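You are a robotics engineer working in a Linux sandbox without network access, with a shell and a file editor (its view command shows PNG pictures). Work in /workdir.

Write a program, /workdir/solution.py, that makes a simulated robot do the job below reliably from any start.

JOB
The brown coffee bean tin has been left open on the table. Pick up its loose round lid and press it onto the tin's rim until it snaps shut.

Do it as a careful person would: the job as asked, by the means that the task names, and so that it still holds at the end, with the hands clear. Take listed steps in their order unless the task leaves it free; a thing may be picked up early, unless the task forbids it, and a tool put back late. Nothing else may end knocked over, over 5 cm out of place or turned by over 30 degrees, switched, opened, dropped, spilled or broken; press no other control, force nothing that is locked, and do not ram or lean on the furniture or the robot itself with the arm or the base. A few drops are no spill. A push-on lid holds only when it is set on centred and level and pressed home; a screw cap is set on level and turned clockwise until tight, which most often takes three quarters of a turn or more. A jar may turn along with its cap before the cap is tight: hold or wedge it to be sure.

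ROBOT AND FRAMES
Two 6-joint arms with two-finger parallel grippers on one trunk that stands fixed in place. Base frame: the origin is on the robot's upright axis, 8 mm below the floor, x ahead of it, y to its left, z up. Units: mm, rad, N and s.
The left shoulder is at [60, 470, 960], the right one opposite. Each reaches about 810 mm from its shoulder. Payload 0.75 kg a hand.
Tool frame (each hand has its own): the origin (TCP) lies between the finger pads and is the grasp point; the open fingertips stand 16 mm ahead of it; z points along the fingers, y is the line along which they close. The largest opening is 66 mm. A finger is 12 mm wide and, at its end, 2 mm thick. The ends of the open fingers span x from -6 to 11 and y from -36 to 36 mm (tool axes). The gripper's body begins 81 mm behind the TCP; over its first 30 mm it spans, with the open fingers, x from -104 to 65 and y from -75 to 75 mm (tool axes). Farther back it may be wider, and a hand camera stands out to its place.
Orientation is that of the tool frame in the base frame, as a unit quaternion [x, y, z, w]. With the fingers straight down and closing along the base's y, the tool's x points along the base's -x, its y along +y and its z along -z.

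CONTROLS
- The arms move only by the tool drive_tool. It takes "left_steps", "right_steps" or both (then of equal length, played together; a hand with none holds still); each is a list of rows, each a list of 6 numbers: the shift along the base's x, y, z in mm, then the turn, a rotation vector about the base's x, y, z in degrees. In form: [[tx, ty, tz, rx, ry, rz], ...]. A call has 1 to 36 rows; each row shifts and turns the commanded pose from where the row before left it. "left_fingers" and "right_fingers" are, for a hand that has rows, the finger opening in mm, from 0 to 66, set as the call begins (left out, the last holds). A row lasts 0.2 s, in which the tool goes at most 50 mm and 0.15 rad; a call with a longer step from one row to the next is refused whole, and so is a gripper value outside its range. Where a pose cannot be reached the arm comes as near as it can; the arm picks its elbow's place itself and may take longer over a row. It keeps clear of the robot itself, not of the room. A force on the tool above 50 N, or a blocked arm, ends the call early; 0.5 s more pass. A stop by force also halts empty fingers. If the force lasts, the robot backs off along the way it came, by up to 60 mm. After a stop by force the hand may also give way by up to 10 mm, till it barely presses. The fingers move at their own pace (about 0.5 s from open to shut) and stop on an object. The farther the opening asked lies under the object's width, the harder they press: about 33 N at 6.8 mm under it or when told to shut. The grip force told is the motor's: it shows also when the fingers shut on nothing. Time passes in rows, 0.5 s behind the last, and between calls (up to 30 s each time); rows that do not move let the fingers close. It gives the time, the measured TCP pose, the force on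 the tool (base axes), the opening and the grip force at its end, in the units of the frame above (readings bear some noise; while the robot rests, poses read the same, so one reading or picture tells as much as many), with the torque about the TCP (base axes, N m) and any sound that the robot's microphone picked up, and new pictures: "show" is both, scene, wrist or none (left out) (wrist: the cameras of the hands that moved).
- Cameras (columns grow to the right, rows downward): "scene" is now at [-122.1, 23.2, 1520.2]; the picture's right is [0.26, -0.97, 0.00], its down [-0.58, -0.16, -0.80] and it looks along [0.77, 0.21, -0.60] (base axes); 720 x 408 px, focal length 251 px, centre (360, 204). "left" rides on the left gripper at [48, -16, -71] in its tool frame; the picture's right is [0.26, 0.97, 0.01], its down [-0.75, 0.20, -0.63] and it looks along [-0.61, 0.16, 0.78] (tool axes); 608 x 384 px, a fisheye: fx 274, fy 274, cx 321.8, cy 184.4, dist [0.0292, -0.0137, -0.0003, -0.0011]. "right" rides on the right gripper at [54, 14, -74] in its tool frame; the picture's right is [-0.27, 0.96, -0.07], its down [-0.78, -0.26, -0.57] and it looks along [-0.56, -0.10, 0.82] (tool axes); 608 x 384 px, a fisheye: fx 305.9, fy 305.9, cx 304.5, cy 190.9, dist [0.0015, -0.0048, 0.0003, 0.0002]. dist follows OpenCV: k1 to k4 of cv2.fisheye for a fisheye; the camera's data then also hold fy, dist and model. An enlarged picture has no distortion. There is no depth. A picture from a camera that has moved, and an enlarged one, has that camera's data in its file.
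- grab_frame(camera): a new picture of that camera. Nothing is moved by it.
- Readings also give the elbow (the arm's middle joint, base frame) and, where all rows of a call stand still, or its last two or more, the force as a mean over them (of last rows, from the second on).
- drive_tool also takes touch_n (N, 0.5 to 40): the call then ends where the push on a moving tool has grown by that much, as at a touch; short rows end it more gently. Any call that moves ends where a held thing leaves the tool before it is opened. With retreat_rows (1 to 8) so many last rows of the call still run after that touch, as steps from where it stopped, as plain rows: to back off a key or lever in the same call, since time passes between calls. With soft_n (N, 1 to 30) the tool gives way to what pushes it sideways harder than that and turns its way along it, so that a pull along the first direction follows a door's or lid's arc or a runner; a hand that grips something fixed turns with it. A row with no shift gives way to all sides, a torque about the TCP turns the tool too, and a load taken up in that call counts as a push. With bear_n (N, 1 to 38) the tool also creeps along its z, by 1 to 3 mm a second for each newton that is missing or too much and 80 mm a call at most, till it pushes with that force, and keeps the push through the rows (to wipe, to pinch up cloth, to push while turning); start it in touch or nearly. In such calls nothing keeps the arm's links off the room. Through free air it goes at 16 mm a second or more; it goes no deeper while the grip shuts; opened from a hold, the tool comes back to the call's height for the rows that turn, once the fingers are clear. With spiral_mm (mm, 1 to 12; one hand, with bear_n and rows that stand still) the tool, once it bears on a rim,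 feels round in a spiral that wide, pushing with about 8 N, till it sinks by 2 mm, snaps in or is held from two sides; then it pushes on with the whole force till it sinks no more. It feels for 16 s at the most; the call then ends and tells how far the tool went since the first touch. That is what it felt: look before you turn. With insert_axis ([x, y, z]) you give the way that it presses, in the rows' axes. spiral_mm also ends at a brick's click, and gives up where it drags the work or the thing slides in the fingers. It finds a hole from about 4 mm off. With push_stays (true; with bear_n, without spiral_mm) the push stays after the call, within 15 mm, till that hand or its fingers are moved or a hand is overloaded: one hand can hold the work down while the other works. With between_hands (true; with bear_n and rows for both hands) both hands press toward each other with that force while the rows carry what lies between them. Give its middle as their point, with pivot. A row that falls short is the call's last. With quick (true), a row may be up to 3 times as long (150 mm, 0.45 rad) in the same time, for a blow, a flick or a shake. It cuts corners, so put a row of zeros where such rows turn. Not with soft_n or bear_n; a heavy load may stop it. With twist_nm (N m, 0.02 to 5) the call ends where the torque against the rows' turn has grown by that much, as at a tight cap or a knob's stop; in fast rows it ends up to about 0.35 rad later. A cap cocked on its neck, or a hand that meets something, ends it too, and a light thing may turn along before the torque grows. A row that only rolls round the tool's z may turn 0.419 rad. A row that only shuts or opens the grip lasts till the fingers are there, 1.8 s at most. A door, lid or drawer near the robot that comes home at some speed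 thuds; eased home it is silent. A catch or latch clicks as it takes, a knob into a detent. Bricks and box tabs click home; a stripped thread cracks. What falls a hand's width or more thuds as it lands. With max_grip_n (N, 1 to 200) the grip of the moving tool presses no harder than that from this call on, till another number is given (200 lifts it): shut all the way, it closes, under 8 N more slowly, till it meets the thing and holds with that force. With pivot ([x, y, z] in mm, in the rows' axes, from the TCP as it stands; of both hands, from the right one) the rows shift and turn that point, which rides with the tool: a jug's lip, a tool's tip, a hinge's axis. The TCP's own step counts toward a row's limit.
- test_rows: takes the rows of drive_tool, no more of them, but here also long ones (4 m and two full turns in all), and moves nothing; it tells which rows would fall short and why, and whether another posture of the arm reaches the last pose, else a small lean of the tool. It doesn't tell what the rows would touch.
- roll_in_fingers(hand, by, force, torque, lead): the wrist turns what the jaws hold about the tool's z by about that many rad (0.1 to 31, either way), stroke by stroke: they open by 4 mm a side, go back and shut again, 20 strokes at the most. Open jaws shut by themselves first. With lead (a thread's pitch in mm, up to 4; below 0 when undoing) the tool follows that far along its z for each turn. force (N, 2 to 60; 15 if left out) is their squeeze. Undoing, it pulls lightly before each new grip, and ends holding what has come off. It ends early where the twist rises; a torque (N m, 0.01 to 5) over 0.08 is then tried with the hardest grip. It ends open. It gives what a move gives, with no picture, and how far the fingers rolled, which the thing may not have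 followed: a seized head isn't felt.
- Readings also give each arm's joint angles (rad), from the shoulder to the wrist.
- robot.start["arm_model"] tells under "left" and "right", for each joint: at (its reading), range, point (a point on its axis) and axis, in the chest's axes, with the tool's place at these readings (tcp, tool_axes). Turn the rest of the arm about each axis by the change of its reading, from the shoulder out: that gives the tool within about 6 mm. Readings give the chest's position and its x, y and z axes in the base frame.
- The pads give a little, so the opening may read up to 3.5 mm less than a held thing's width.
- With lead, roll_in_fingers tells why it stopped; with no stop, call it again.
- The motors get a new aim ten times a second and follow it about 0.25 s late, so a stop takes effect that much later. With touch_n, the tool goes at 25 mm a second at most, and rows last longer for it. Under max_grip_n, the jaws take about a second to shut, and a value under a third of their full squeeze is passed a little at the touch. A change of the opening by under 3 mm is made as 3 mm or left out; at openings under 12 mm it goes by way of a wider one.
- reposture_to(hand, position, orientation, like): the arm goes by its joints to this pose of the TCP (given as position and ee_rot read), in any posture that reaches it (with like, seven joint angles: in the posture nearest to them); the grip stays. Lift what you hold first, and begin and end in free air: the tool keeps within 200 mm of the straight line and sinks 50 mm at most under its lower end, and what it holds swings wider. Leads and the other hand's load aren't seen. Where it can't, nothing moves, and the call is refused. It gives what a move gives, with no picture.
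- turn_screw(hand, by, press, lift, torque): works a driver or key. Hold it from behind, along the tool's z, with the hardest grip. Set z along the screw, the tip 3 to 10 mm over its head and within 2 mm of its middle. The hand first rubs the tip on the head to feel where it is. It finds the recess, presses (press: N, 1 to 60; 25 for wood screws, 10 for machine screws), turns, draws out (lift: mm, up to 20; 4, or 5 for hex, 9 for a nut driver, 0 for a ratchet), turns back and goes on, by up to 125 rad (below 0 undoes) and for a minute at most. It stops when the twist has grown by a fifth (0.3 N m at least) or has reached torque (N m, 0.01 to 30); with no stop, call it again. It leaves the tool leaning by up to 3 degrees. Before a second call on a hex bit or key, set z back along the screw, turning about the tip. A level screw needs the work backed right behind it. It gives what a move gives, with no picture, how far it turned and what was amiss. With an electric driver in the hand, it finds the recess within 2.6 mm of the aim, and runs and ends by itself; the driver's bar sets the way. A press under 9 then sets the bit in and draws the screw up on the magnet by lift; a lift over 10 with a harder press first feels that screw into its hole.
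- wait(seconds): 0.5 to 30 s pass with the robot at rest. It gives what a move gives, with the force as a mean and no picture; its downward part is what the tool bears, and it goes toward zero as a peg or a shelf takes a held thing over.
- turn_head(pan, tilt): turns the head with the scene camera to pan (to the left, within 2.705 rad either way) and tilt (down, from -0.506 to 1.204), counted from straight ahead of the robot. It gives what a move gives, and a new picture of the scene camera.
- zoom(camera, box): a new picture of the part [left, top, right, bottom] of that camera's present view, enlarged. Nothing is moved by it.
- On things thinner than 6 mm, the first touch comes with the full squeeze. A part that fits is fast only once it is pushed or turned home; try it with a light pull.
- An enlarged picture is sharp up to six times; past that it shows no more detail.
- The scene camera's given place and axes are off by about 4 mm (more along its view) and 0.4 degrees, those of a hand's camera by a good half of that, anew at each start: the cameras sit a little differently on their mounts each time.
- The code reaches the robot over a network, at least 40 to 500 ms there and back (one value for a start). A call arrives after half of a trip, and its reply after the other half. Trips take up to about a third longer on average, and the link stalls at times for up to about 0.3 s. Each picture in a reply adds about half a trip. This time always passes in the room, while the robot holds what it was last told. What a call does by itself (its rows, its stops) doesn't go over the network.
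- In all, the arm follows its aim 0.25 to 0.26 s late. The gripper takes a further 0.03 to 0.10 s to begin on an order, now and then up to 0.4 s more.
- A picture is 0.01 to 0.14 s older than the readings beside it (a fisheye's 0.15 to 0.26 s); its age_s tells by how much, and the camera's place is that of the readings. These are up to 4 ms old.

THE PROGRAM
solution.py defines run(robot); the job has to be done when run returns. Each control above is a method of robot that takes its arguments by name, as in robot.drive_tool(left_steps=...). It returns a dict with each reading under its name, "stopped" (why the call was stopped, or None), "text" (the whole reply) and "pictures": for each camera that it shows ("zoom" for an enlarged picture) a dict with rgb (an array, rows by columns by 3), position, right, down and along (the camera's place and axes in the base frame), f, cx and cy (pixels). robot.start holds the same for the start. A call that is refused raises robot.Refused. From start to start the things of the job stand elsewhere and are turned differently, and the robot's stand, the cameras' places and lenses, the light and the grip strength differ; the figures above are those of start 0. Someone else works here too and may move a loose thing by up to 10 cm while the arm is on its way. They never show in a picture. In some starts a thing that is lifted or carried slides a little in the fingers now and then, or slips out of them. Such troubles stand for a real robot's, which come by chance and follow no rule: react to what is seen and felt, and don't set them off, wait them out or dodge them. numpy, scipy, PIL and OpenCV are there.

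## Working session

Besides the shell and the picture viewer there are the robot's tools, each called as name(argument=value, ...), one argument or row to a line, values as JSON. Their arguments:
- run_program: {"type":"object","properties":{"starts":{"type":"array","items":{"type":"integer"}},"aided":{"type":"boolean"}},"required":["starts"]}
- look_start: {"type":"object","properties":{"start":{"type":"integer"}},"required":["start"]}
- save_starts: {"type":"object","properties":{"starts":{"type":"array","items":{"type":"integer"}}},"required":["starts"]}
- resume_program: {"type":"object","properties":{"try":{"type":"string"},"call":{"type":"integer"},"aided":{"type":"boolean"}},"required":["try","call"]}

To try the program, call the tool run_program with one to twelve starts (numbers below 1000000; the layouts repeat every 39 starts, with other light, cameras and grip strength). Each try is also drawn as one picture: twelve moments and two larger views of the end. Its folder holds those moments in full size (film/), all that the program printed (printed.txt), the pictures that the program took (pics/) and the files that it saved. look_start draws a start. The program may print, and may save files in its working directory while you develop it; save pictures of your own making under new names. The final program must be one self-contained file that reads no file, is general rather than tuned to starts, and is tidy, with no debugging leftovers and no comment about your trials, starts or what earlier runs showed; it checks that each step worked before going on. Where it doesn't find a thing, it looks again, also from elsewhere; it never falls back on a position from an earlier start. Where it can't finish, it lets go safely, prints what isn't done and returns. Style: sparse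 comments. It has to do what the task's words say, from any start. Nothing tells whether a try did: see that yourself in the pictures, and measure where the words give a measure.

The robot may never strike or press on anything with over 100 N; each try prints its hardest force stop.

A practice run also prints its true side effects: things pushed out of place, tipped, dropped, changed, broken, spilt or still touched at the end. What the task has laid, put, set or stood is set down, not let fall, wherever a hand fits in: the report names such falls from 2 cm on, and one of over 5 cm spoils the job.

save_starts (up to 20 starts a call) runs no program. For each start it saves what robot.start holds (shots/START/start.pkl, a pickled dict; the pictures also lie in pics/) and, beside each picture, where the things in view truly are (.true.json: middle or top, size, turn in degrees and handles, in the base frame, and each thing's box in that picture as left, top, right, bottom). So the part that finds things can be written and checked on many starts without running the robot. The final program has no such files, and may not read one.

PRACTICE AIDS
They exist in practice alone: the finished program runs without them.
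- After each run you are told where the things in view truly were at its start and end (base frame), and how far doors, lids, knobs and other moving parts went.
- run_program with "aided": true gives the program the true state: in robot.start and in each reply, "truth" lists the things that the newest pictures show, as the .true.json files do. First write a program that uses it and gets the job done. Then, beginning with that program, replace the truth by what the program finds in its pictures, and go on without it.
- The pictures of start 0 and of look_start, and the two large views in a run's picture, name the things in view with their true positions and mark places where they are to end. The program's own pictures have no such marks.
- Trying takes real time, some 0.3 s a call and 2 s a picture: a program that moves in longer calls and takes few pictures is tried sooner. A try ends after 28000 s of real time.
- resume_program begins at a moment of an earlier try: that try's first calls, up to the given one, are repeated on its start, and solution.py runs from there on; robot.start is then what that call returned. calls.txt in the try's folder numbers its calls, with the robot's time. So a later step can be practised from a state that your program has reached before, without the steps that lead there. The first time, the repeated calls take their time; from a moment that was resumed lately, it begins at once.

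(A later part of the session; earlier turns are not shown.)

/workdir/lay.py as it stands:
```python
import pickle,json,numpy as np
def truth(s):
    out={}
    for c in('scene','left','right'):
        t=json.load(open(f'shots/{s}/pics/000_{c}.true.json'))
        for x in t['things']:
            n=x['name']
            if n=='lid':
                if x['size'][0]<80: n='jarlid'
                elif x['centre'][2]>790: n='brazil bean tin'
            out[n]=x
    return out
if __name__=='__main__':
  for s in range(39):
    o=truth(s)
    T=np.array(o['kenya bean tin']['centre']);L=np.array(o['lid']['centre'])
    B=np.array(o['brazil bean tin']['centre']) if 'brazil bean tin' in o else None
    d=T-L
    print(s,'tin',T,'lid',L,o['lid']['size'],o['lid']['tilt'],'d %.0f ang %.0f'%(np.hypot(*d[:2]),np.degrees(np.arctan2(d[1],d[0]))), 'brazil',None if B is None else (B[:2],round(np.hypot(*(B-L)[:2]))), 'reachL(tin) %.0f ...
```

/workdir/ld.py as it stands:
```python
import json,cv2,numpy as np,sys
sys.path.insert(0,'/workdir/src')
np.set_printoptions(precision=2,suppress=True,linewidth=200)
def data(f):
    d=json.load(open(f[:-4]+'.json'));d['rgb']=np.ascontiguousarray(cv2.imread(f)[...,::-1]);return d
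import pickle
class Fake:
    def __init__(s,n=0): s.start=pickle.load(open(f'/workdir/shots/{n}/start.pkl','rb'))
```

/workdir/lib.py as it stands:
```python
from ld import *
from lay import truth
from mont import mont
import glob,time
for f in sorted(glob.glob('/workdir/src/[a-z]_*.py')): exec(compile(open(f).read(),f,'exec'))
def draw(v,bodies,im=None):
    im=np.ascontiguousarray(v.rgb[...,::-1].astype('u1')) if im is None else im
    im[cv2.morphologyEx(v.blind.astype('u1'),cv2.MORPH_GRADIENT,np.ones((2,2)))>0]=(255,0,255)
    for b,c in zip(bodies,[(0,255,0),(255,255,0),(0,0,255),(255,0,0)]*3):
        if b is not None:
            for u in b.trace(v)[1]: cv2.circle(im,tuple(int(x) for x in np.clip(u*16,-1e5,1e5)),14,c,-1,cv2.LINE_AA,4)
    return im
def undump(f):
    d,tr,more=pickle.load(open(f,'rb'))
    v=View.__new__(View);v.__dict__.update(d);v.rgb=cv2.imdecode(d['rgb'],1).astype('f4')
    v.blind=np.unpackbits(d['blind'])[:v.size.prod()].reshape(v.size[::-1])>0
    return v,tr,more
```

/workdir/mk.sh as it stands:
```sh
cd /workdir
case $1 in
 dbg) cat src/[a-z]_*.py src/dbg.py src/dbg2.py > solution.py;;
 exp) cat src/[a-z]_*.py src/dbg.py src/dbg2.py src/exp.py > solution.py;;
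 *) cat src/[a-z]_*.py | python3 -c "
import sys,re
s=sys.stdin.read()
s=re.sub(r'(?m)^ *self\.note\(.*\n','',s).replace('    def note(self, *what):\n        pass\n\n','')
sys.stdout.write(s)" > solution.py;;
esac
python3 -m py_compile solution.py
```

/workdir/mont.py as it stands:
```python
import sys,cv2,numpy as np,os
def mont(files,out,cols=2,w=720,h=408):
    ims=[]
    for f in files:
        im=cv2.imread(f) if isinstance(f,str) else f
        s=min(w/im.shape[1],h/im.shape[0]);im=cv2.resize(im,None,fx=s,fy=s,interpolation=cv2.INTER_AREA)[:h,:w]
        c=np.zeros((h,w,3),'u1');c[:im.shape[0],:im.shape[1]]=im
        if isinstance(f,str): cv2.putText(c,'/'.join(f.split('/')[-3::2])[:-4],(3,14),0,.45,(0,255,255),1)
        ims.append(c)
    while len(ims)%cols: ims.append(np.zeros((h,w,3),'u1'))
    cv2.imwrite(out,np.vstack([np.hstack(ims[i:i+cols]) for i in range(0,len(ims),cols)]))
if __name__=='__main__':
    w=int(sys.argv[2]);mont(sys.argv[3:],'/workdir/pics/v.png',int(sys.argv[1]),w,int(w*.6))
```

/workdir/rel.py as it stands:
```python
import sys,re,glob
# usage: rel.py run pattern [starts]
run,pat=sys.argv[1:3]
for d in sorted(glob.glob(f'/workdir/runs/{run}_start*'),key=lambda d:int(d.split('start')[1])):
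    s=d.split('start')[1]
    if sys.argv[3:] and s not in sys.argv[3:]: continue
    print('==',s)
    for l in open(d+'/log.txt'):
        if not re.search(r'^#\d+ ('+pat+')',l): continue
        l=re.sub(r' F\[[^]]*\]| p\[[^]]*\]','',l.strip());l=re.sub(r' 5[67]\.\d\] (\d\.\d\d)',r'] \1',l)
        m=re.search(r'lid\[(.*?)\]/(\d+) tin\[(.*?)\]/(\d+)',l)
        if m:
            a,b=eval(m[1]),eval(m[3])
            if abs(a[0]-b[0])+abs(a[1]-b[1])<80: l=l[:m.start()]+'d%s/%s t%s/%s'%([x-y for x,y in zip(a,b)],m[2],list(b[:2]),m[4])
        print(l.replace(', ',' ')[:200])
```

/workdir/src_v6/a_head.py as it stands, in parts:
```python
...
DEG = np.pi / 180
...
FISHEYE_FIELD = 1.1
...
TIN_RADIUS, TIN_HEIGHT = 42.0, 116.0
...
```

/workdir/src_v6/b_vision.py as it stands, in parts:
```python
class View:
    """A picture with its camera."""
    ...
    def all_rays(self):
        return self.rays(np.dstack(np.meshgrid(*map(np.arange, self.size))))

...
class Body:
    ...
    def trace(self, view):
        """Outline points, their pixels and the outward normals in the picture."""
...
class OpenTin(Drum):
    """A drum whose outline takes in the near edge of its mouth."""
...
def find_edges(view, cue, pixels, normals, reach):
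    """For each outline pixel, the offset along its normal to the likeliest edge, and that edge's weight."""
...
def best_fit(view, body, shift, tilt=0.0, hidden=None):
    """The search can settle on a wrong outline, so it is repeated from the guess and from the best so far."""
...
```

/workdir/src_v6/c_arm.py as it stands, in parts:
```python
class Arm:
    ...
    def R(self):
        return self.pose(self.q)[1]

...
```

run_program(
  starts=[7013,7014,7015,7016,7017,7018,7019,7020,7021,7022,7023,7024],
)

```text
start 7013: the program ran to its end; ended at 145 s after 80 calls; force stops 0; side effects: none; picture: runs/068_start7013/film.png
truly, at the start (base frame, mm): kenya bean tin middle [585.0, -226.0, 776.0], turned 154.0 degrees; lid middle [486.0, 48.0, 724.0], turned -115.0 degrees; table wiping cloth middle [604.0, -444.0, 719.0], its own corners [[476.0, -349.0, 719.0], [507.0, -565.0, 719.0], [724.0, -535.0, 719.0], [694.0, -319.0, 719.0]], 100% lying open
truly, at the end (base frame, mm): kenya bean tin middle [593.0, -225.0, 776.0], turned 156.0 degrees
The lid has snapped shut on the tin.

start 7014: the program ran to its end; ended at 197 s after 95 calls; force stops 0; side effects: none; picture: runs/068_start7014/film.png
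truly, at the start (base frame, mm): kenya bean tin middle [561.0, -96.0, 780.0], turned -121.0 degrees; lid middle [494.0, 18.0, 728.0], turned -66.0 degrees; lid middle [724.0, 250.0, 835.0], turned -70.0 degrees; table wiping cloth middle [616.0, -466.0, 723.0], its own corners [[486.0, -375.0, 723.0], [523.0, -590.0, 723.0], [740.0, -554.0, 723.0], [703.0, -339.0, 723.0]], 100% lying open
truly, at the end (base frame, mm): kenya bean tin middle [559.0, -99.0, 780.0], turned -121.0 degrees
The lid has snapped shut on the tin.

start 7015: the program ran to its end; ended at 164 s after 88 calls; force stops 0; side effects: none; picture: runs/068_start7015/film.png
truly, at the start (base frame, mm): kenya bean tin middle [565.0, -109.0, 770.0], turned -59.0 degrees; lid middle [567.0, 39.0, 718.0], turned -75.0 degrees; lid middle [633.0, 263.0, 825.0], turned -126.0 degrees; brazil bean tin middle [633.0, 263.0, 770.0], turned -126.0 degrees
truly, at the end (base frame, mm): kenya bean tin middle [624.0, -154.0, 770.0], turned -59.0 degrees
The lid has snapped shut on the tin.

start 7016: the program ran to its end; ended at 154 s after 77 calls; force stops 0; side effects: none; picture: runs/068_start7016/film.png
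truly, at the start (base frame, mm): kenya bean tin middle [508.0, -103.0, 785.0], turned -178.0 degrees; lid middle [410.0, 216.0, 840.0], turned -88.0 degrees; brazil bean tin middle [410.0, 216.0, 785.0], turned -88.0 degrees; lid middle [385.0, 27.0, 733.0], turned -78.0 degrees
truly, at the end (base frame, mm): kenya bean tin middle [513.0, -99.0, 785.0], turned -179.0 degrees; lid middle [410.0, 216.0, 840.0], turned -88.0 degrees; brazil bean tin middle [410.0, 216.0, 785.0], turned -88.0 degrees; menu sheet middle [520.0, 551.0, 728.0], its own corners [[353.0, 479.0, 727.0], [532.0, 369.0, 727.0], [687.0, 623.0, 727.0], [508.0, 732.0, 727.0]], 100% lying open
The lid has snapped shut on the tin.

start 7017: the program ran to its end; ended at 182 s after 87 calls; force stops 0; side effects: none; picture: runs/068_start7017/film.png
truly, at the start (base frame, mm): kenya bean tin middle [426.0, 38.0, 786.0], turned -154.0 degrees; table wiping cloth middle [312.0, -197.0, 728.0], its own corners [[304.0, -39.0, 728.0], [156.0, -199.0, 728.0], [317.0, -349.0, 728.0], [465.0, -188.0, 728.0]], 100% lying open
truly, at the end (base frame, mm): kenya bean tin middle [428.0, 36.0, 786.0], turned -154.0 degrees; lid middle [620.0, -371.0, 812.0], turned -98.0 degrees; linen napkin middle [532.0, -574.0, 728.0], its own corners [[534.0, -383.0, 728.0], [347.0, -565.0, 728.0], [528.0, -756.0, 728.0], [715.0, -574.0, 728.0]], 100% lying open
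The lid has snapped shut on the tin.

start 7018: the program ran to its end; ended at 190 s after 92 calls; force stops 0; side effects: none; picture: runs/068_start7018/film.png
truly, at the start (base frame, mm): kenya bean tin middle [508.0, -73.0, 775.0], turned 29.0 degrees; lid middle [416.0, 222.0, 831.0], turned 11.0 degrees; brazil bean tin middle [416.0, 222.0, 775.0], turned 11.0 degrees; lid middle [425.0, 14.0, 723.0], turned 18.0 degrees
truly, at the end (base frame, mm): kenya bean tin middle [589.0, -112.0, 775.0], turned 28.0 degrees; lid middle [416.0, 222.0, 831.0], turned 11.0 degrees; brazil bean tin middle [416.0, 222.0, 775.0], turned 11.0 degrees; menu sheet middle [549.0, 541.0, 718.0], its own corners [[382.0, 471.0, 718.0], [560.0, 360.0, 718.0], [717.0, 612.0, 718.0], [539.0, 723.0, 718.0]], 100% lying open
The lid has snapped shut on the tin.

start 7019: the program ran to its end; ended at 191 s after 85 calls; force stops 0; side effects: none; picture: runs/068_start7019/film.png
truly, at the start (base frame, mm): kenya bean tin middle [570.0, -149.0, 777.0], turned 28.0 degrees; lid middle [489.0, 36.0, 725.0], turned -128.0 degrees; table wiping cloth middle [652.0, -440.0, 720.0], its own corners [[516.0, -358.0, 720.0], [567.0, -570.0, 720.0], [781.0, -520.0, 720.0], [730.0, -308.0, 720.0]], 100% lying open; lid middle [710.0, 264.0, 832.0], turned -82.0 degrees
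truly, at the end (base frame, mm): kenya bean tin middle [532.0, -184.0, 777.0], turned 30.0 degrees; lid middle [532.0, -184.0, 832.0], turned -122.0 degrees
The lid has snapped shut on the tin.

start 7020: the program ran to its end; ended at 203 s after 100 calls; force stops 0; side effects: none; picture: runs/068_start7020/film.png
truly, at the start (base frame, mm): kenya bean tin middle [528.0, -124.0, 786.0], turned -10.0 degrees; lid middle [517.0, 74.0, 734.0], turned -26.0 degrees; lid middle [656.0, 231.0, 841.0], turned -133.0 degrees; brazil bean tin middle [656.0, 231.0, 786.0], turned -133.0 degrees
truly, at the end (base frame, mm): kenya bean tin middle [536.0, -119.0, 786.0], turned -11.0 degrees
The lid has snapped shut on the tin.

start 7021: the program ran to its end; ended at 148 s after 77 calls; force stops 0; side effects: none; picture: runs/068_start7021/film.png
truly, at the start (base frame, mm): kenya bean tin middle [552.0, -267.0, 773.0], turned -158.0 degrees; lid middle [438.0, -21.0, 721.0], turned -136.0 degrees; table wiping cloth middle [556.0, -513.0, 716.0], its own corners [[428.0, -419.0, 716.0], [459.0, -634.0, 716.0], [677.0, -604.0, 716.0], [646.0, -388.0, 716.0]], 100% lying open; lid middle [659.0, 193.0, 828.0], turned -72.0 degrees; brazil bean tin middle [659.0, 193.0, 773.0], turned -72.0 degrees
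truly, at the end (base frame, mm): kenya bean tin middle [556.0, -268.0, 773.0], turned -158.0 degrees; lid middle [556.0, -268.0, 828.0], turned 164.0 degrees; table wiping cloth middle [556.0, -513.0, 716.0], its own corners [[428.0, -419.0, 716.0], [459.0, -634.0, 716.0], [677.0, -604.0, 716.0], [646.0, -388.0, 716.0]], 100% lying open
The lid has snapped shut on the tin.

start 7022: the program ran to its end; ended at 154 s after 76 calls; force stops 0; side effects: none; picture: runs/068_start7022/film.png
truly, at the start (base frame, mm): kenya bean tin middle [504.0, -211.0, 787.0], turned -99.0 degrees; table wiping cloth middle [531.0, -522.0, 730.0], its own corners [[418.0, -411.0, 730.0], [419.0, -629.0, 730.0], [638.0, -629.0, 730.0], [638.0, -411.0, 730.0]], 100% lying open; lid middle [491.0, -17.0, 735.0], turned -79.0 degrees
truly, at the end (base frame, mm): kenya bean tin middle [512.0, -208.0, 787.0], turned -95.0 degrees; lid middle [512.0, -208.0, 842.0], turned -63.0 degrees; table wiping cloth middle [531.0, -522.0, 730.0], its own corners [[418.0, -411.0, 730.0], [419.0, -629.0, 730.0], [638.0, -629.0, 730.0], [638.0, -411.0, 730.0]], 100% lying open
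The lid has snapped shut on the tin.

start 7023: the program ran to its end; ended at 528 s after 308 calls; force stops 0; side effects: none; picture: runs/068_start7023/film.png
truly, at the start (base frame, mm): kenya bean tin middle [474.0, -205.0, 778.0], turned -78.0 degrees; lid middle [502.0, -32.0, 726.0], turned -129.0 degrees; lid middle [669.0, 194.0, 833.0], turned -88.0 degrees; table wiping cloth middle [540.0, -541.0, 720.0], its own corners [[425.0, -431.0, 721.0], [427.0, -648.0, 721.0], [647.0, -648.0, 721.0], [645.0, -430.0, 721.0]], 100% lying open; brazil bean tin middle [669.0, 194.0, 778.0], turned -88.0 degrees
truly, at the end (base frame, mm): kenya bean tin middle [477.0, -199.0, 778.0], turned -77.0 degrees; lid middle [477.0, -199.0, 833.0], turned -87.0 degrees; table wiping cloth middle [540.0, -541.0, 720.0], its own corners [[425.0, -431.0, 721.0], [427.0, -648.0, 721.0], [647.0, -648.0, 721.0], [645.0, -430.0, 721.0]], 100% lying open
The lid has snapped shut on the tin.

start 7024: the program ran to its end; ended at 146 s after 74 calls; force stops 0; side effects: none; picture: runs/068_start7024/film.png
truly, at the start (base frame, mm): kenya bean tin middle [442.0, -218.0, 777.0], turned 72.0 degrees; table wiping cloth middle [554.0, -503.0, 720.0], its own corners [[425.0, -410.0, 720.0], [458.0, -626.0, 720.0], [676.0, -593.0, 720.0], [643.0, -378.0, 720.0]], 100% lying open; lid middle [433.0, -19.0, 725.0], turned -92.0 degrees; lid middle [628.0, 216.0, 832.0], turned -69.0 degrees; brazil bean tin middle [628.0, 216.0, 777.0], turned -69.0 degrees; fork middle [750.0, -143.0, 725.0], turned -142.0 degrees; fork middle [780.0, -182.0, 725.0], turned -142.0 degrees; cutlery tub middle [772.0, -172.0, 758.0], turned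 -142.0 degrees
truly, at the end (base frame, mm): kenya bean tin middle [451.0, -211.0, 777.0], turned 71.0 degrees; lid middle [451.0, -211.0, 832.0], turned -85.0 degrees; table wiping cloth middle [554.0, -503.0, 720.0], its own corners [[425.0, -410.0, 720.0], [458.0, -626.0, 720.0], [676.0, -593.0, 720.0], [643.0, -378.0, 720.0]], 100% lying open
The lid has snapped shut on the tin.
```

```bash
cd /workdir && cp solution.py sol_run067.py && python3 mont.py 8 200 $(for d in runs/067_* runs/068_*; do ls $d/pics/*zoom*.png | tail -1; done) && cp pics/v.png pics/v1.png; python3 mont.py 8 240 $(ls runs/068_start7023/pics/*_{left,right}.png | sort | tail -n +3 | head -64); cat runs/068_start7023/printed.txt
```

```text
The lid has snapped shut on the tin.
```

View /workdir/pics/v1.png

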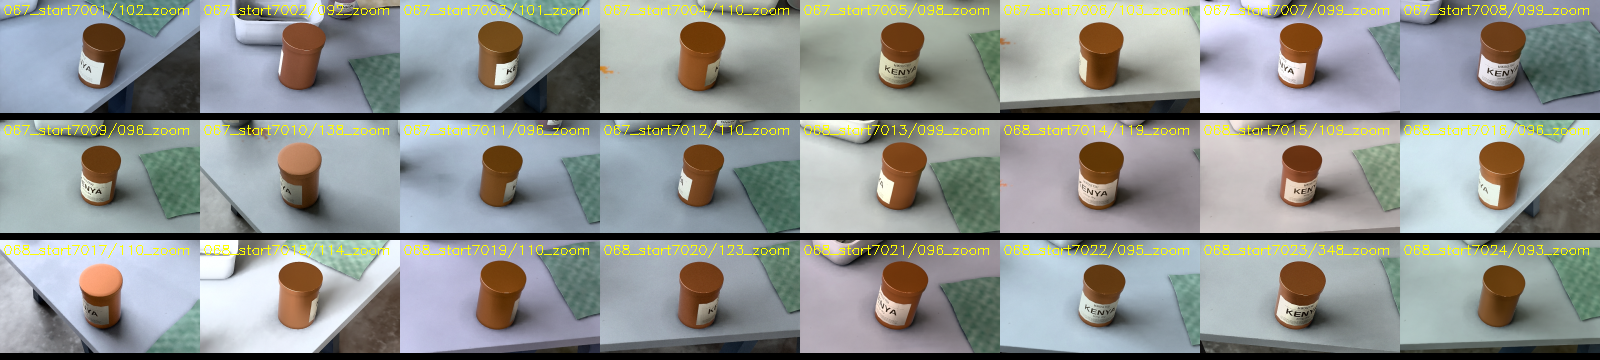

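View /workdir/pics/v.png

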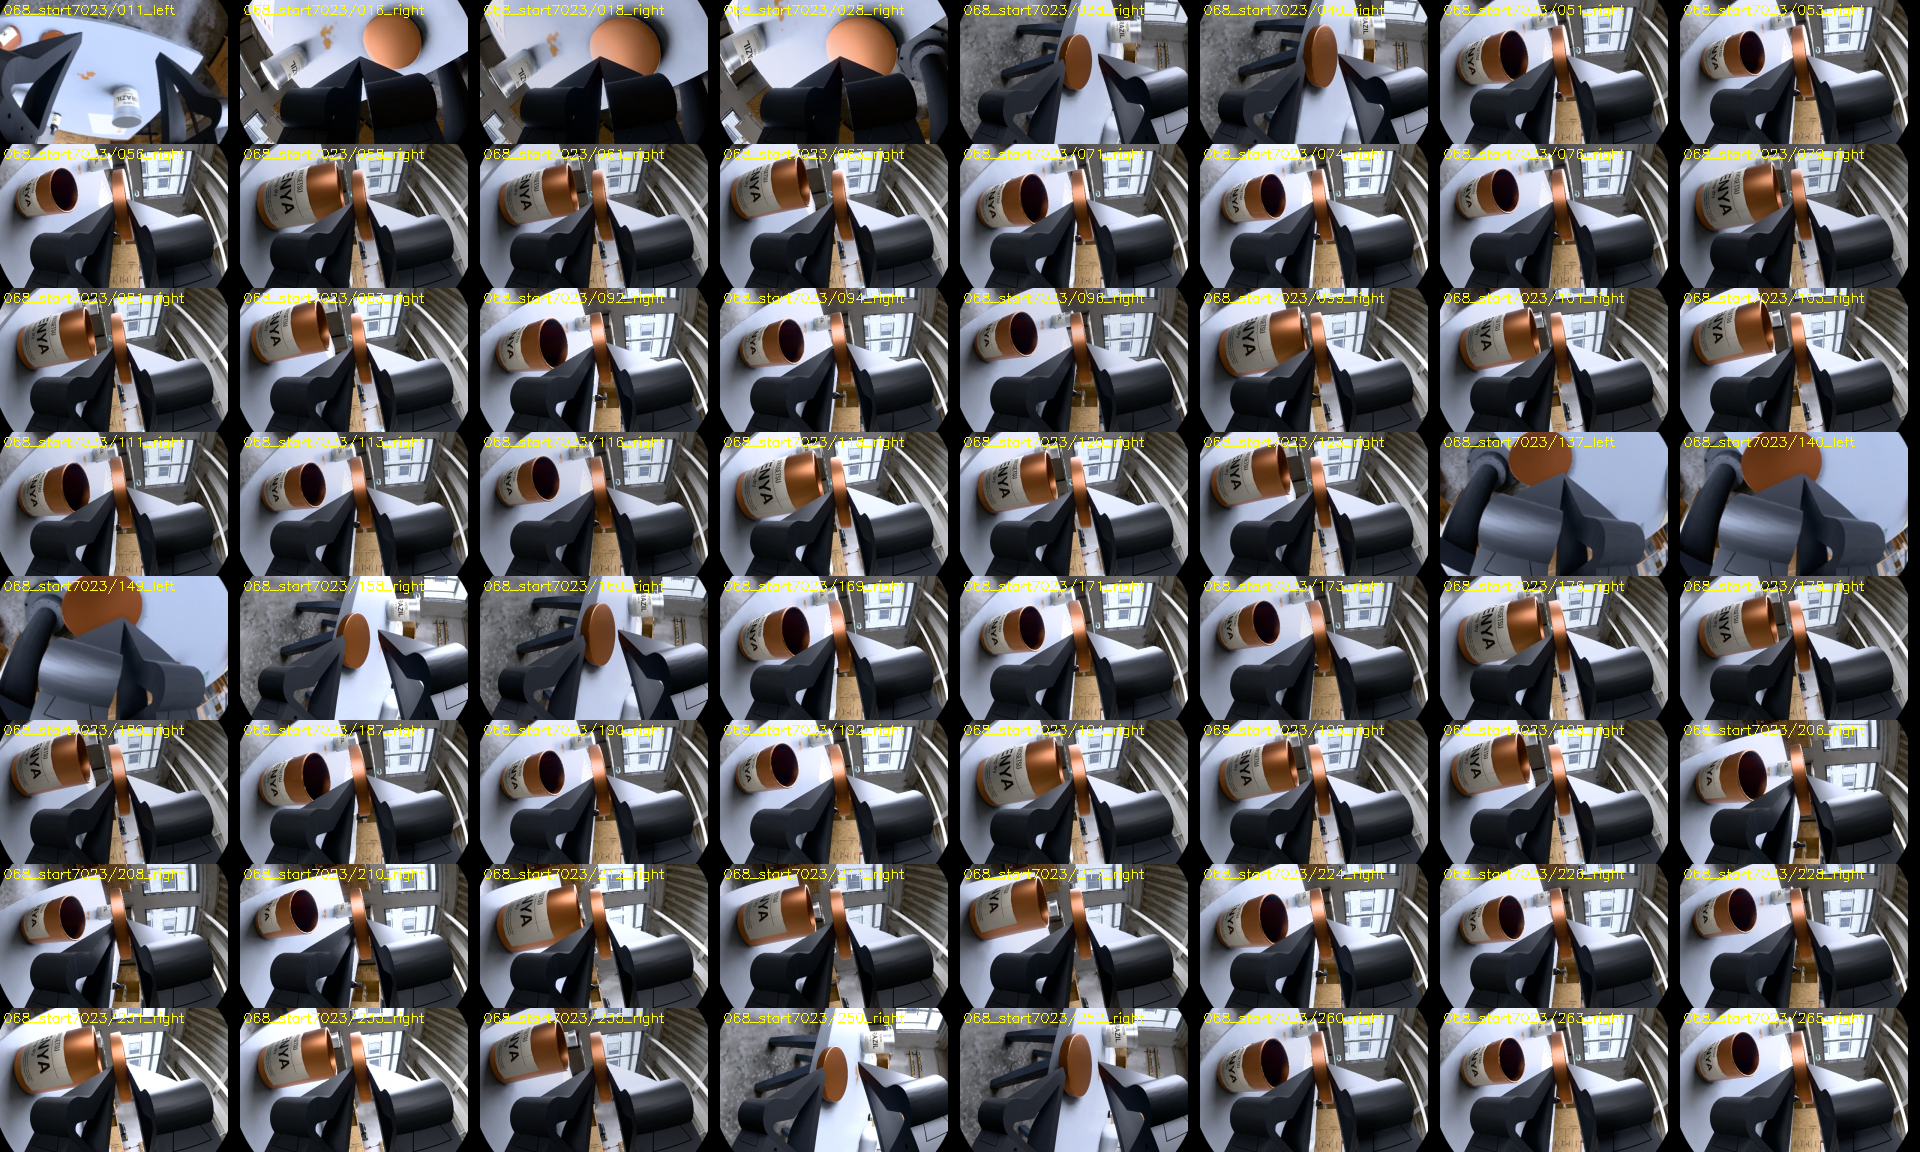

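```bash
cd /workdir && cat > t15.py <<'E'
from lib import *
ims=[]
for n in (51,56,58,61,63,99,118,212):
    v=View(data('runs/068_start7023/pics/%03d_right.png'%n))
    v.blind=v.all_rays@v.R[:,2]<np.cos(FISHEYE_FIELD)
    t=best_fit(v,OpenTin([474,-205,836],TIN_RADIUS,TIN_HEIGHT),14,3*DEG)
    print(n,t.p,t.support,t.seen,v.white)
    im=draw(v,[]);pts,px,nn=t.trace(v);off,w=find_edges(v,v.brown,px,nn,2)
    for u,o,ww in zip(px,off,w): cv2.circle(im,tuple(int(x) for x in u),1,(0,255,0) if ww>.3 and abs(o)<1.2 else (0,0,255) if ww<=.3 else (0,255,255),-1)
    ims.append(np.hstack([im[:280,:340],cv2.cvtColor((v.brown*210).astype('u1'),8)[:280,:340]]))
cv2.imwrite('pics/v.png',np.vstack([np.hstack(ims[i:i+2]) for i in range(0,8,2)]))
E
python3 t15.py
```

```text
51 [ 487.11 -208.71  835.72] 0.610062893081761 1.0 [217.91 223.83 243.34]
56 [ 488.66 -208.59  835.62] 0.70625 1.0 [226.39 232.38 251.97]
58 [ 486.53 -209.12  836.37] 0.425 1.0 [204.96 210.66 226.96]
61 [ 488.15 -209.47  835.39] 0.63125 1.0 [201.59 207.34 223.64]
63 [ 487.83 -210.12  834.38] 0.64375 1.0 [215.05 220.55 238.1 ]
99 [ 486.28 -206.82  837.53] 0.46621621621621623 1.0 [220.1  225.6  243.49]
118 [ 487.21 -208.67  837.52] 0.4391891891891892 1.0 [230.19 236.12 252.35]
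212 [ 487.22 -198.72  835.96] 0.4864864864864865 1.0 [225.12 229.04 245.79]
```

View /workdir/pics/v.png

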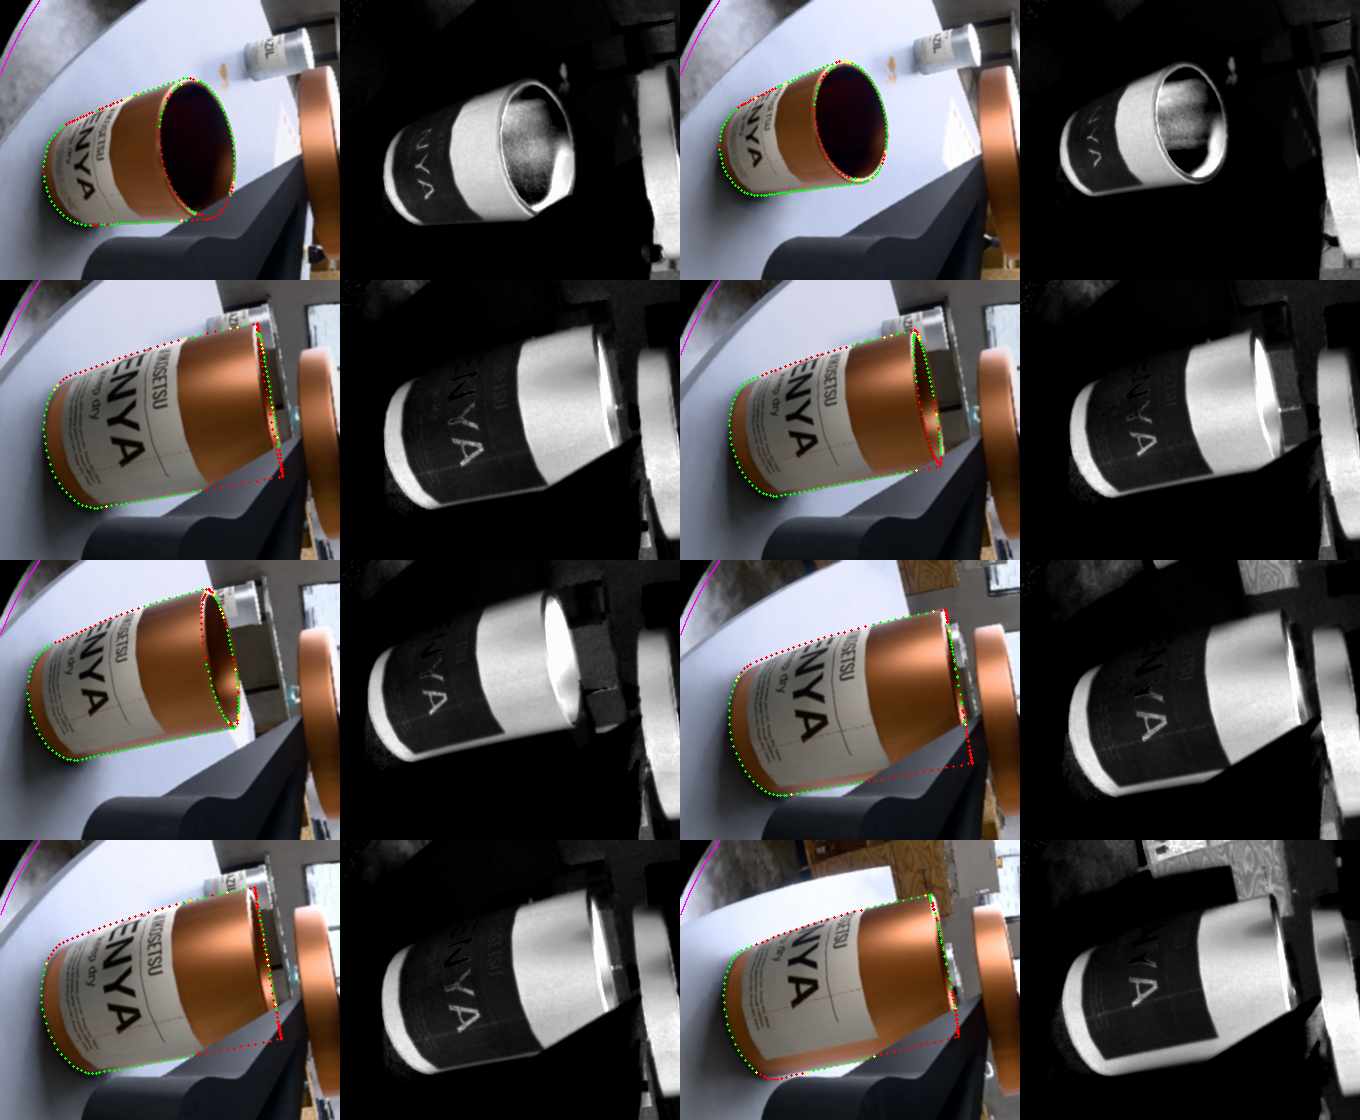

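```bash
cd /workdir && sh mk.sh dbg
```

```text
(no output)
```

run_program(
  starts=[7023,7010,7020],
  aided=true,
)

```text
start 7023: the program ran to its end; ended at 219 s after 121 calls; force stops 0; side effects: none; picture: runs/069_start7023/film.png
truly, at the start (base frame, mm): kenya bean tin middle [474.0, -205.0, 778.0], turned -78.0 degrees; lid middle [502.0, -32.0, 726.0], turned -129.0 degrees; lid middle [669.0, 194.0, 833.0], turned -88.0 degrees; table wiping cloth middle [540.0, -541.0, 720.0], its own corners [[425.0, -431.0, 721.0], [427.0, -648.0, 721.0], [647.0, -648.0, 721.0], [645.0, -430.0, 721.0]], 100% lying open; brazil bean tin middle [669.0, 194.0, 778.0], turned -88.0 degrees
truly, at the end (base frame, mm): kenya bean tin middle [475.0, -197.0, 778.0], turned -77.0 degrees; lid middle [475.0, -197.0, 833.0], turned -113.0 degrees; table wiping cloth middle [540.0, -541.0, 720.0], its own corners [[425.0, -431.0, 721.0], [427.0, -648.0, 721.0], [647.0, -648.0, 721.0], [645.0, -430.0, 721.0]], 100% lying open
The lid has snapped shut on the tin.

start 7010: the program ran to its end; ended at 159 s after 76 calls; force stops 0; side effects: none; picture: runs/069_start7010/film.png
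truly, at the start (base frame, mm): kenya bean tin middle [455.0, 7.0, 774.0], turned -166.0 degrees; lid middle [515.0, 115.0, 722.0], turned -104.0 degrees; table wiping cloth middle [198.0, -280.0, 717.0], its own corners [[192.0, -121.0, 717.0], [42.0, -279.0, 717.0], [201.0, -432.0, 717.0], [351.0, -274.0, 717.0]], 100% lying open; lid middle [495.0, -452.0, 800.0], turned -128.0 degrees; lid middle [724.0, 166.0, 830.0], turned -160.0 degrees
truly, at the end (base frame, mm): kenya bean tin middle [463.0, 4.0, 774.0], turned -167.0 degrees; lid middle [495.0, -452.0, 800.0], turned -128.0 degrees; spray bottle trigger middle [631.0, -580.0, 942.0], turned to -0.0 degrees (shut 0.0, open 20.0); onion jar middle [495.0, -452.0, 760.0], turned -128.0 degrees; spray bottle middle [603.0, -604.0, 851.0], turned -140.0 degrees; table wiping cloth middle [198.0, -280.0, 717.0], its own corners [[192.0, -121.0, 717.0], [42.0, -279.0, 717.0], [201.0, -432.0, 717.0], [351.0, -274.0, 717.0]], 100% lying open; linen napkin middle [411.0, -661.0, 717.0], its own corners [[416.0, -470.0, 717.0], [227.0, -648.0, 717.0], [404.0, -842.0, 717.0], [594.0, -664.0, 717.0]], 100% lying open
truly, parts that move: spray bottle trigger turns from 0 (shut) to 20 (open) degrees: -0 at the start, -0 to -0 on the way, -0 at the end
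The lid has snapped shut on the tin.

start 7020: the program ran to its end; ended at 173 s after 83 calls; force stops 0; side effects: none; picture: runs/069_start7020/film.png
truly, at the start (base frame, mm): kenya bean tin middle [528.0, -124.0, 786.0], turned -10.0 degrees; lid middle [517.0, 74.0, 734.0], turned -26.0 degrees; lid middle [656.0, 231.0, 841.0], turned -133.0 degrees; brazil bean tin middle [656.0, 231.0, 786.0], turned -133.0 degrees
truly, at the end (base frame, mm): kenya bean tin middle [536.0, -120.0, 786.0], turned -11.0 degrees
The lid has snapped shut on the tin.
```

```bash
cd /workdir && cp sol_run067.py solution.py; cut -c1-230 runs/069_start7023/log.txt | grep -v 'force r' | head -44; python3 rel.py 069 'SETBACK|tin 14|tin 4|straighten|droop|shove' 7010 7020 | cut -c1-200
```

```text
#7 on tin [-12.1 10.1 8.1] [0.4 11.3 56.2] 0.59 0.99 0.93 || lid[502, -32, 726]/0 tin[474, -205, 778]/0
#7 survey 0.00 [473.1 -203.9 828.8] 0.98 [504.0 -30.7 723.6] 82.85 [672.7 194.3 831.8] || lid[502, -32, 726]/0 tin[474, -205, 778]/0
#7 lens l p[309.4 469.8 1087.3] err[-0.5 -0.1 -2.6] F[ -5  -1 -10] w66.0 | 0.80 [48.5 -11.5 -68.8] || lid[502, -32, 726]/0 tin[474, -205, 778]/0
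#9 lens l p[392.5 120.5 917.6] err[0.2 1.9 -1.2] F[-12  14  -1] w66.0 | 0.92 [48.5 -11.4 -68.8] || lid[502, -32, 726]/0 tin[474, -205, 778]/0
#13 sight r p[511.8 -35.0 823.7] err[-0.2 1.5 2.5] F[-11 -11   4] w0.0 | lid 14 [-0.6 -2.5 7.1] [-0.9 -1.6 57.3] 0.97 0.78 || lid[502, -32, 726]/0 tin[474, -205, 778]/0
#15 sight r p[510.2 -37.8 778.9] err[0.1 1.1 1.6] F[2 3 6] w0.0 | lid 4 [-0.2 -0.6 0.8] [0.5 0.4 57.3] 0.98 0.59 || lid[502, -32, 726]/0 tin[474, -205, 778]/0
#15 slide r p[510.2 -37.8 778.9] err[0.1 1.1 1.6] F[2 3 6] w0.0 | 77.97 82.85 0.42 [-58.8 57.0 0.0] [0.2 0.6 -0.1 -0.3 -0.2 -0.0] 65.00 || lid[502, -32, 726]/0 tin[474, -205, 778]/0
#19 touch r p[510.2 -39.0 740.6] err[0.5 0.4 0.9] F[-14 -12  11] w0.0 | [0.5 0.4 2.6] || lid[505, -30, 726]/0 tin[474, -205, 778]/0
#24 sight r p[450.5 17.1 774.4] err[-0.6 -0.5 -3.6] F[17 20 -9] w0.0 | lid 6 [2.3 -0.4 -0.2] [0.8 0.0 57.3] 0.96 0.60 || lid[446, 25, 726]/0 tin[474, -205, 778]/0
#24 after r p[450.5 17.1 774.4] err[-0.6 -0.5 -3.6] F[17 20 -9] w0.0 | 20.37 || lid[446, 25, 726]/0 tin[474, -205, 778]/0
#28 on tin [-12.3 -0.4 7.0] [-3.1 -5.8 56.9] 0.55 1.00 0.90 || lid[446, 25, 726]/0 tin[474, -205, 778]/0
#28 survey 0.00 [473.0 -203.7 828.8] 0.97 [448.4 26.8 723.1] 19.84 [674.0 194.1 831.8] || lid[446, 25, 726]/0 tin[474, -205, 778]/0
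#31 confirm [0.0 -0.2 -0.0] 0.96 0.69 || lid[446, 25, 726]/0 tin[474, -205, 778]/0
#32 sight r p[376.4 -8.0 771.9] err[-1.7 -1.4 -2.3] F[-6 -9 11] w32.0 | lid 14 [7.2 -10.0 7.6] [-1.6 0.9 57.3] 0.97 0.80 || lid[446, 25, 726]/0 tin[474, -205, 778]/0
#34 sight r p[386.6 -8.5 749.1] err[-0.0 -2.7 -2.0] F[-7 -7 11] w32.0 | lid 3 [-0.4 0.2 0.6] [0.4 0.7 57.3] 1.00 0.84 || lid[446, 25, 726]/0 tin[474, -205, 778]/0
#34 near r p[386.9 -7.7 748.0] err[-0.0 -2.7 -2.0] F[-7 -7 11] w32.0 | 24.00 54.00 [-1.0 -1.2 1.6] [0.4 0.8 -0.7 -2.0 0.6 2.6] || lid[446, 25, 726]/0 tin[474, -205, 778]/0
#36 around r p[401.5 5.8 724.1] err[-1.4 -0.2 -1.7] F[ -8 -10  10] w32.0 |  || lid[446, 25, 726]/0 tin[474, -205, 778]/0
#37 raised r p[408.7 7.9 752.7] err[0.1 -0.0 1.4] F[  5  10 -15] w32.0 |  || lid[452, 27, 736]/14 tin[474, -205, 778]/0
#39 lifted r p[432.4 15.7 781.7] err[0.1 -0.1 0.3] F[ -3  -1 -10] w10.8 |  || lid[476, 37, 760]/31 tin[474, -205, 778]/0
#41 confirm [0.0 -0.1 -0.0] 0.98 0.82 || lid[475, -224, 903]/13 tin[474, -205, 778]/0
#42 sight r p[438.6 -263.0 909.6] err[-3.4 1.2 0.8] F[3 2 7] w10.8 | tin 14 [-2.7 -7.7 -21.1] [-7.1 -5.4 56.6] 0.38 0.77 || lid[475, -224, 903]/13 tin[474, -205, 778]/0
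#44 sight r p[431.5 -282.0 927.1] err[-1.4 -0.0 1.2] F[ 12   2 -12] w10.8 | tin 14 [-1.5 -4.4 -25.2] [-7.4 -4.3 56.6] 0.47 1.00 || lid[468, -243, 921]/13 tin[474, -205, 778]/0
#46 sight r p[444.6 -288.9 937.2] err[-1.8 -0.2 1.3] F[ -2   1 -12] w10.8 | tin 14 [-1.6 -5.5 -24.4] [-6.4 -4.6 56.7] 0.49 1.00 || lid[481, -250, 930]/13 tin[474, -205, 778]/0
#48 sight r p[443.7 -267.8 860.3] err[-2.1 0.3 -0.2] F[-5 -3 11] w10.8 | tin 4 [0.7 1.8 -0.9] [-7.9 -10.1 55.9] 0.29 0.70 || lid[477, -236, 859]/3 tin[474, -205, 778]/0
#50 sight r p[437.4 -285.3 873.1] err[0.5 0.4 0.7] F[  5   1 -13] w10.8 | tin 4 [2.1 7.9 -4.8] [-7.9 -8.6 56.1] 0.40 0.96 || lid[470, -253, 872]/4 tin[474, -205, 778]/0
#52 sight r p[450.0 -293.0 881.5] err[-0.3 -0.4 -0.8] F[ -5   1 -10] w10.8 | tin 4 [-2.6 2.8 -0.6] [-7.1 -9.5 56.1] 0.40 1.00 || lid[483, -260, 880]/4 tin[474, -205, 778]/0
#52 SETBACK the tin is not where it was || lid[483, -260, 880]/4 tin[474, -205, 778]/0
#56 survey 0.00 [473.0 -203.8 828.8] 0.98 None None [674.3 197.1 831.8] || lid[484, -258, 1005]/4 tin[474, -205, 778]/0
#58 confirm [0.0 0.1 -0.0] 0.97 0.82 || lid[478, -225, 902]/12 tin[474, -205, 778]/0
#59 sight r p[440.6 -263.7 908.5] err[-1.3 0.6 -0.3] F[ 1 -1  6] w10.8 | tin 14 [-3.3 -8.0 -20.5] [-6.7 -5.9 56.6] 0.42 0.79 || lid[478, -225, 902]/12 tin[474, -205, 778]/0
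#61 sight r p[433.4 -281.6 924.6] err[0.5 0.4 -1.3] F[ 11   2 -12] w10.8 | tin 14 [-1.4 -4.2 -25.1] [-7.5 -4.4 56.6] 0.45 1.00 || lid[471, -243, 918]/12 tin[474, -205, 778]/0
#63 sight r p[446.3 -288.9 936.5] err[0.0 -0.1 0.7] F[ -1   1 -12] w10.8 | tin 14 [-1.2 -5.0 -24.8] [-6.3 -4.7 56.7] 0.48 1.00 || lid[484, -251, 930]/12 tin[474, -205, 778]/0
#65 sight r p[446.6 -267.8 861.6] err[0.7 0.3 1.4] F[-5 -2 10] w10.8 | tin 4 [-0.4 0.3 1.2] [-7.5 -11.0 55.7] 0.28 0.72 || lid[480, -236, 860]/4 tin[474, -205, 778]/0
#67 sight r p[436.5 -285.8 871.4] err[-0.4 -0.2 -0.7] F[  8   1 -16] w10.8 | tin 4 [0.1 6.2 -3.0] [-8.1 -8.8 56.0] 0.37 0.94 || lid[470, -254, 870]/4 tin[474, -205, 778]/0
#69 sight r p[450.3 -291.3 882.5] err[0.1 1.1 0.5] F[-6  0 -9] w10.8 | tin 4 [-4.1 2.0 1.9] [-8.2 -10.2 55.8] 0.41 1.00 || lid[483, -259, 881]/4 tin[474, -205, 778]/0
#69 SETBACK the tin is not where it was || lid[483, -259, 881]/4 tin[474, -205, 778]/0
#73 survey 0.00 [473.0 -203.8 828.8] 0.98 None None [674.3 197.1 831.8] || lid[486, -252, 1081]/4 tin[474, -205, 778]/0
#75 confirm [0.0 -0.0 -0.0] 0.98 0.83 || lid[483, -227, 904]/11 tin[474, -205, 778]/0
#76 sight r p[444.5 -265.0 909.1] err[2.6 -0.8 0.4] F[ 2 -2  6] w10.4 | tin 14 [-2.8 -6.8 -22.6] [-6.8 -5.2 56.7] 0.43 0.88 || lid[483, -227, 904]/11 tin[474, -205, 778]/0
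#78 sight r p[432.4 -282.8 924.7] err[-0.4 -0.9 -1.1] F[ 10   1 -13] w10.4 | tin 14 [-1.3 -3.7 -25.4] [-7.7 -4.7 56.6] 0.45 1.00 || lid[470, -245, 919]/11 tin[474, -205, 778]/0
#80 sight r p[446.8 -288.8 937.5] err[0.7 -0.0 1.8] F[ -1   0 -12] w10.4 | tin 14 [-2.4 -5.7 -21.9] [-8.1 -5.9 56.4] 0.46 1.00 || lid[485, -251, 932]/11 tin[474, -205, 778]/0
#82 sight r p[445.0 -270.1 860.6] err[-0.1 -0.8 0.9] F[-5 -2 10] w10.4 | tin 4 [7.8 12.8 18.2] [5.4 0.2 57.0] 0.63 0.79 || lid[477, -242, 865]/6 tin[474, -205, 778]/0
#84 sight r p[435.3 -287.3 871.1] err[-0.7 -0.4 -0.5] F[  8   2 -15] w10.4 | tin 4 [5.7 11.9 15.5] [5.0 -0.1 57.1] 0.71 0.89 || lid[468, -258, 876]/6 tin[474, -205, 778]/0
#86 head r p[421.3 -236.0 847.8] err[0.4 0.6 0.3] F[-4 -3 11] w10.4 | [-5.8 8.5 -0.2] [1.6 1.8 0.3] 1.00 0.39 || lid[459, -204, 852]/5 tin[474, -205, 778]/0
== 7010
== 7020
```

```bash
cd /workdir && python3 mont.py 3 560 runs/069_start7023/fit0{42,46,48,52,82,84}.jpg; ls runs/*/tin*.pkl | wc -l; grep -E 'SETB|tin 14|tin 4' runs/069_start70[12]0/log.txt | cut -c1-220
```

```text
187
runs/069_start7010/log.txt:#41 sight l p[411.0 58.2 910.7] err[0.2 -1.4 1.0] F[-7 11  6] w11.0 | tin 14 [2.2 1.9 -3.9] [0.5 -0.8 57.3] 0.75 1.00 || lid[444, 17, 912]/5 tin[455, 7, 774]/0
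runs/069_start7010/log.txt:#43 sight l p[415.2 61.6 873.3] err[-0.1 -0.6 1.8] F[-5  7 10] w11.0 | tin 4 [-2.2 1.0 2.0] [0.0 -0.2 57.3] 0.83 0.79 || lid[451, 21, 883]/10 tin[455, 7, 774]/0
runs/069_start7020/log.txt:#43 sight r p[470.8 -165.1 910.5] err[-1.3 0.1 -2.1] F[5 3 8] w11.1 | tin 14 [1.0 0.8 0.4] [1.1 0.9 57.3] 0.93 0.85 || lid[516, -139, 914]/5 tin[528, -124, 786]/0
runs/069_start7020/log.txt:#45 sight r p[475.6 -170.0 875.0] err[-0.1 -1.3 -0.7] F[-8 -4 11] w11.1 | tin 4 [-3.0 -0.9 0.4] [0.9 0.0 57.3] 0.79 0.72 || lid[524, -143, 892]/9 tin[528, -124, 786]/0
```

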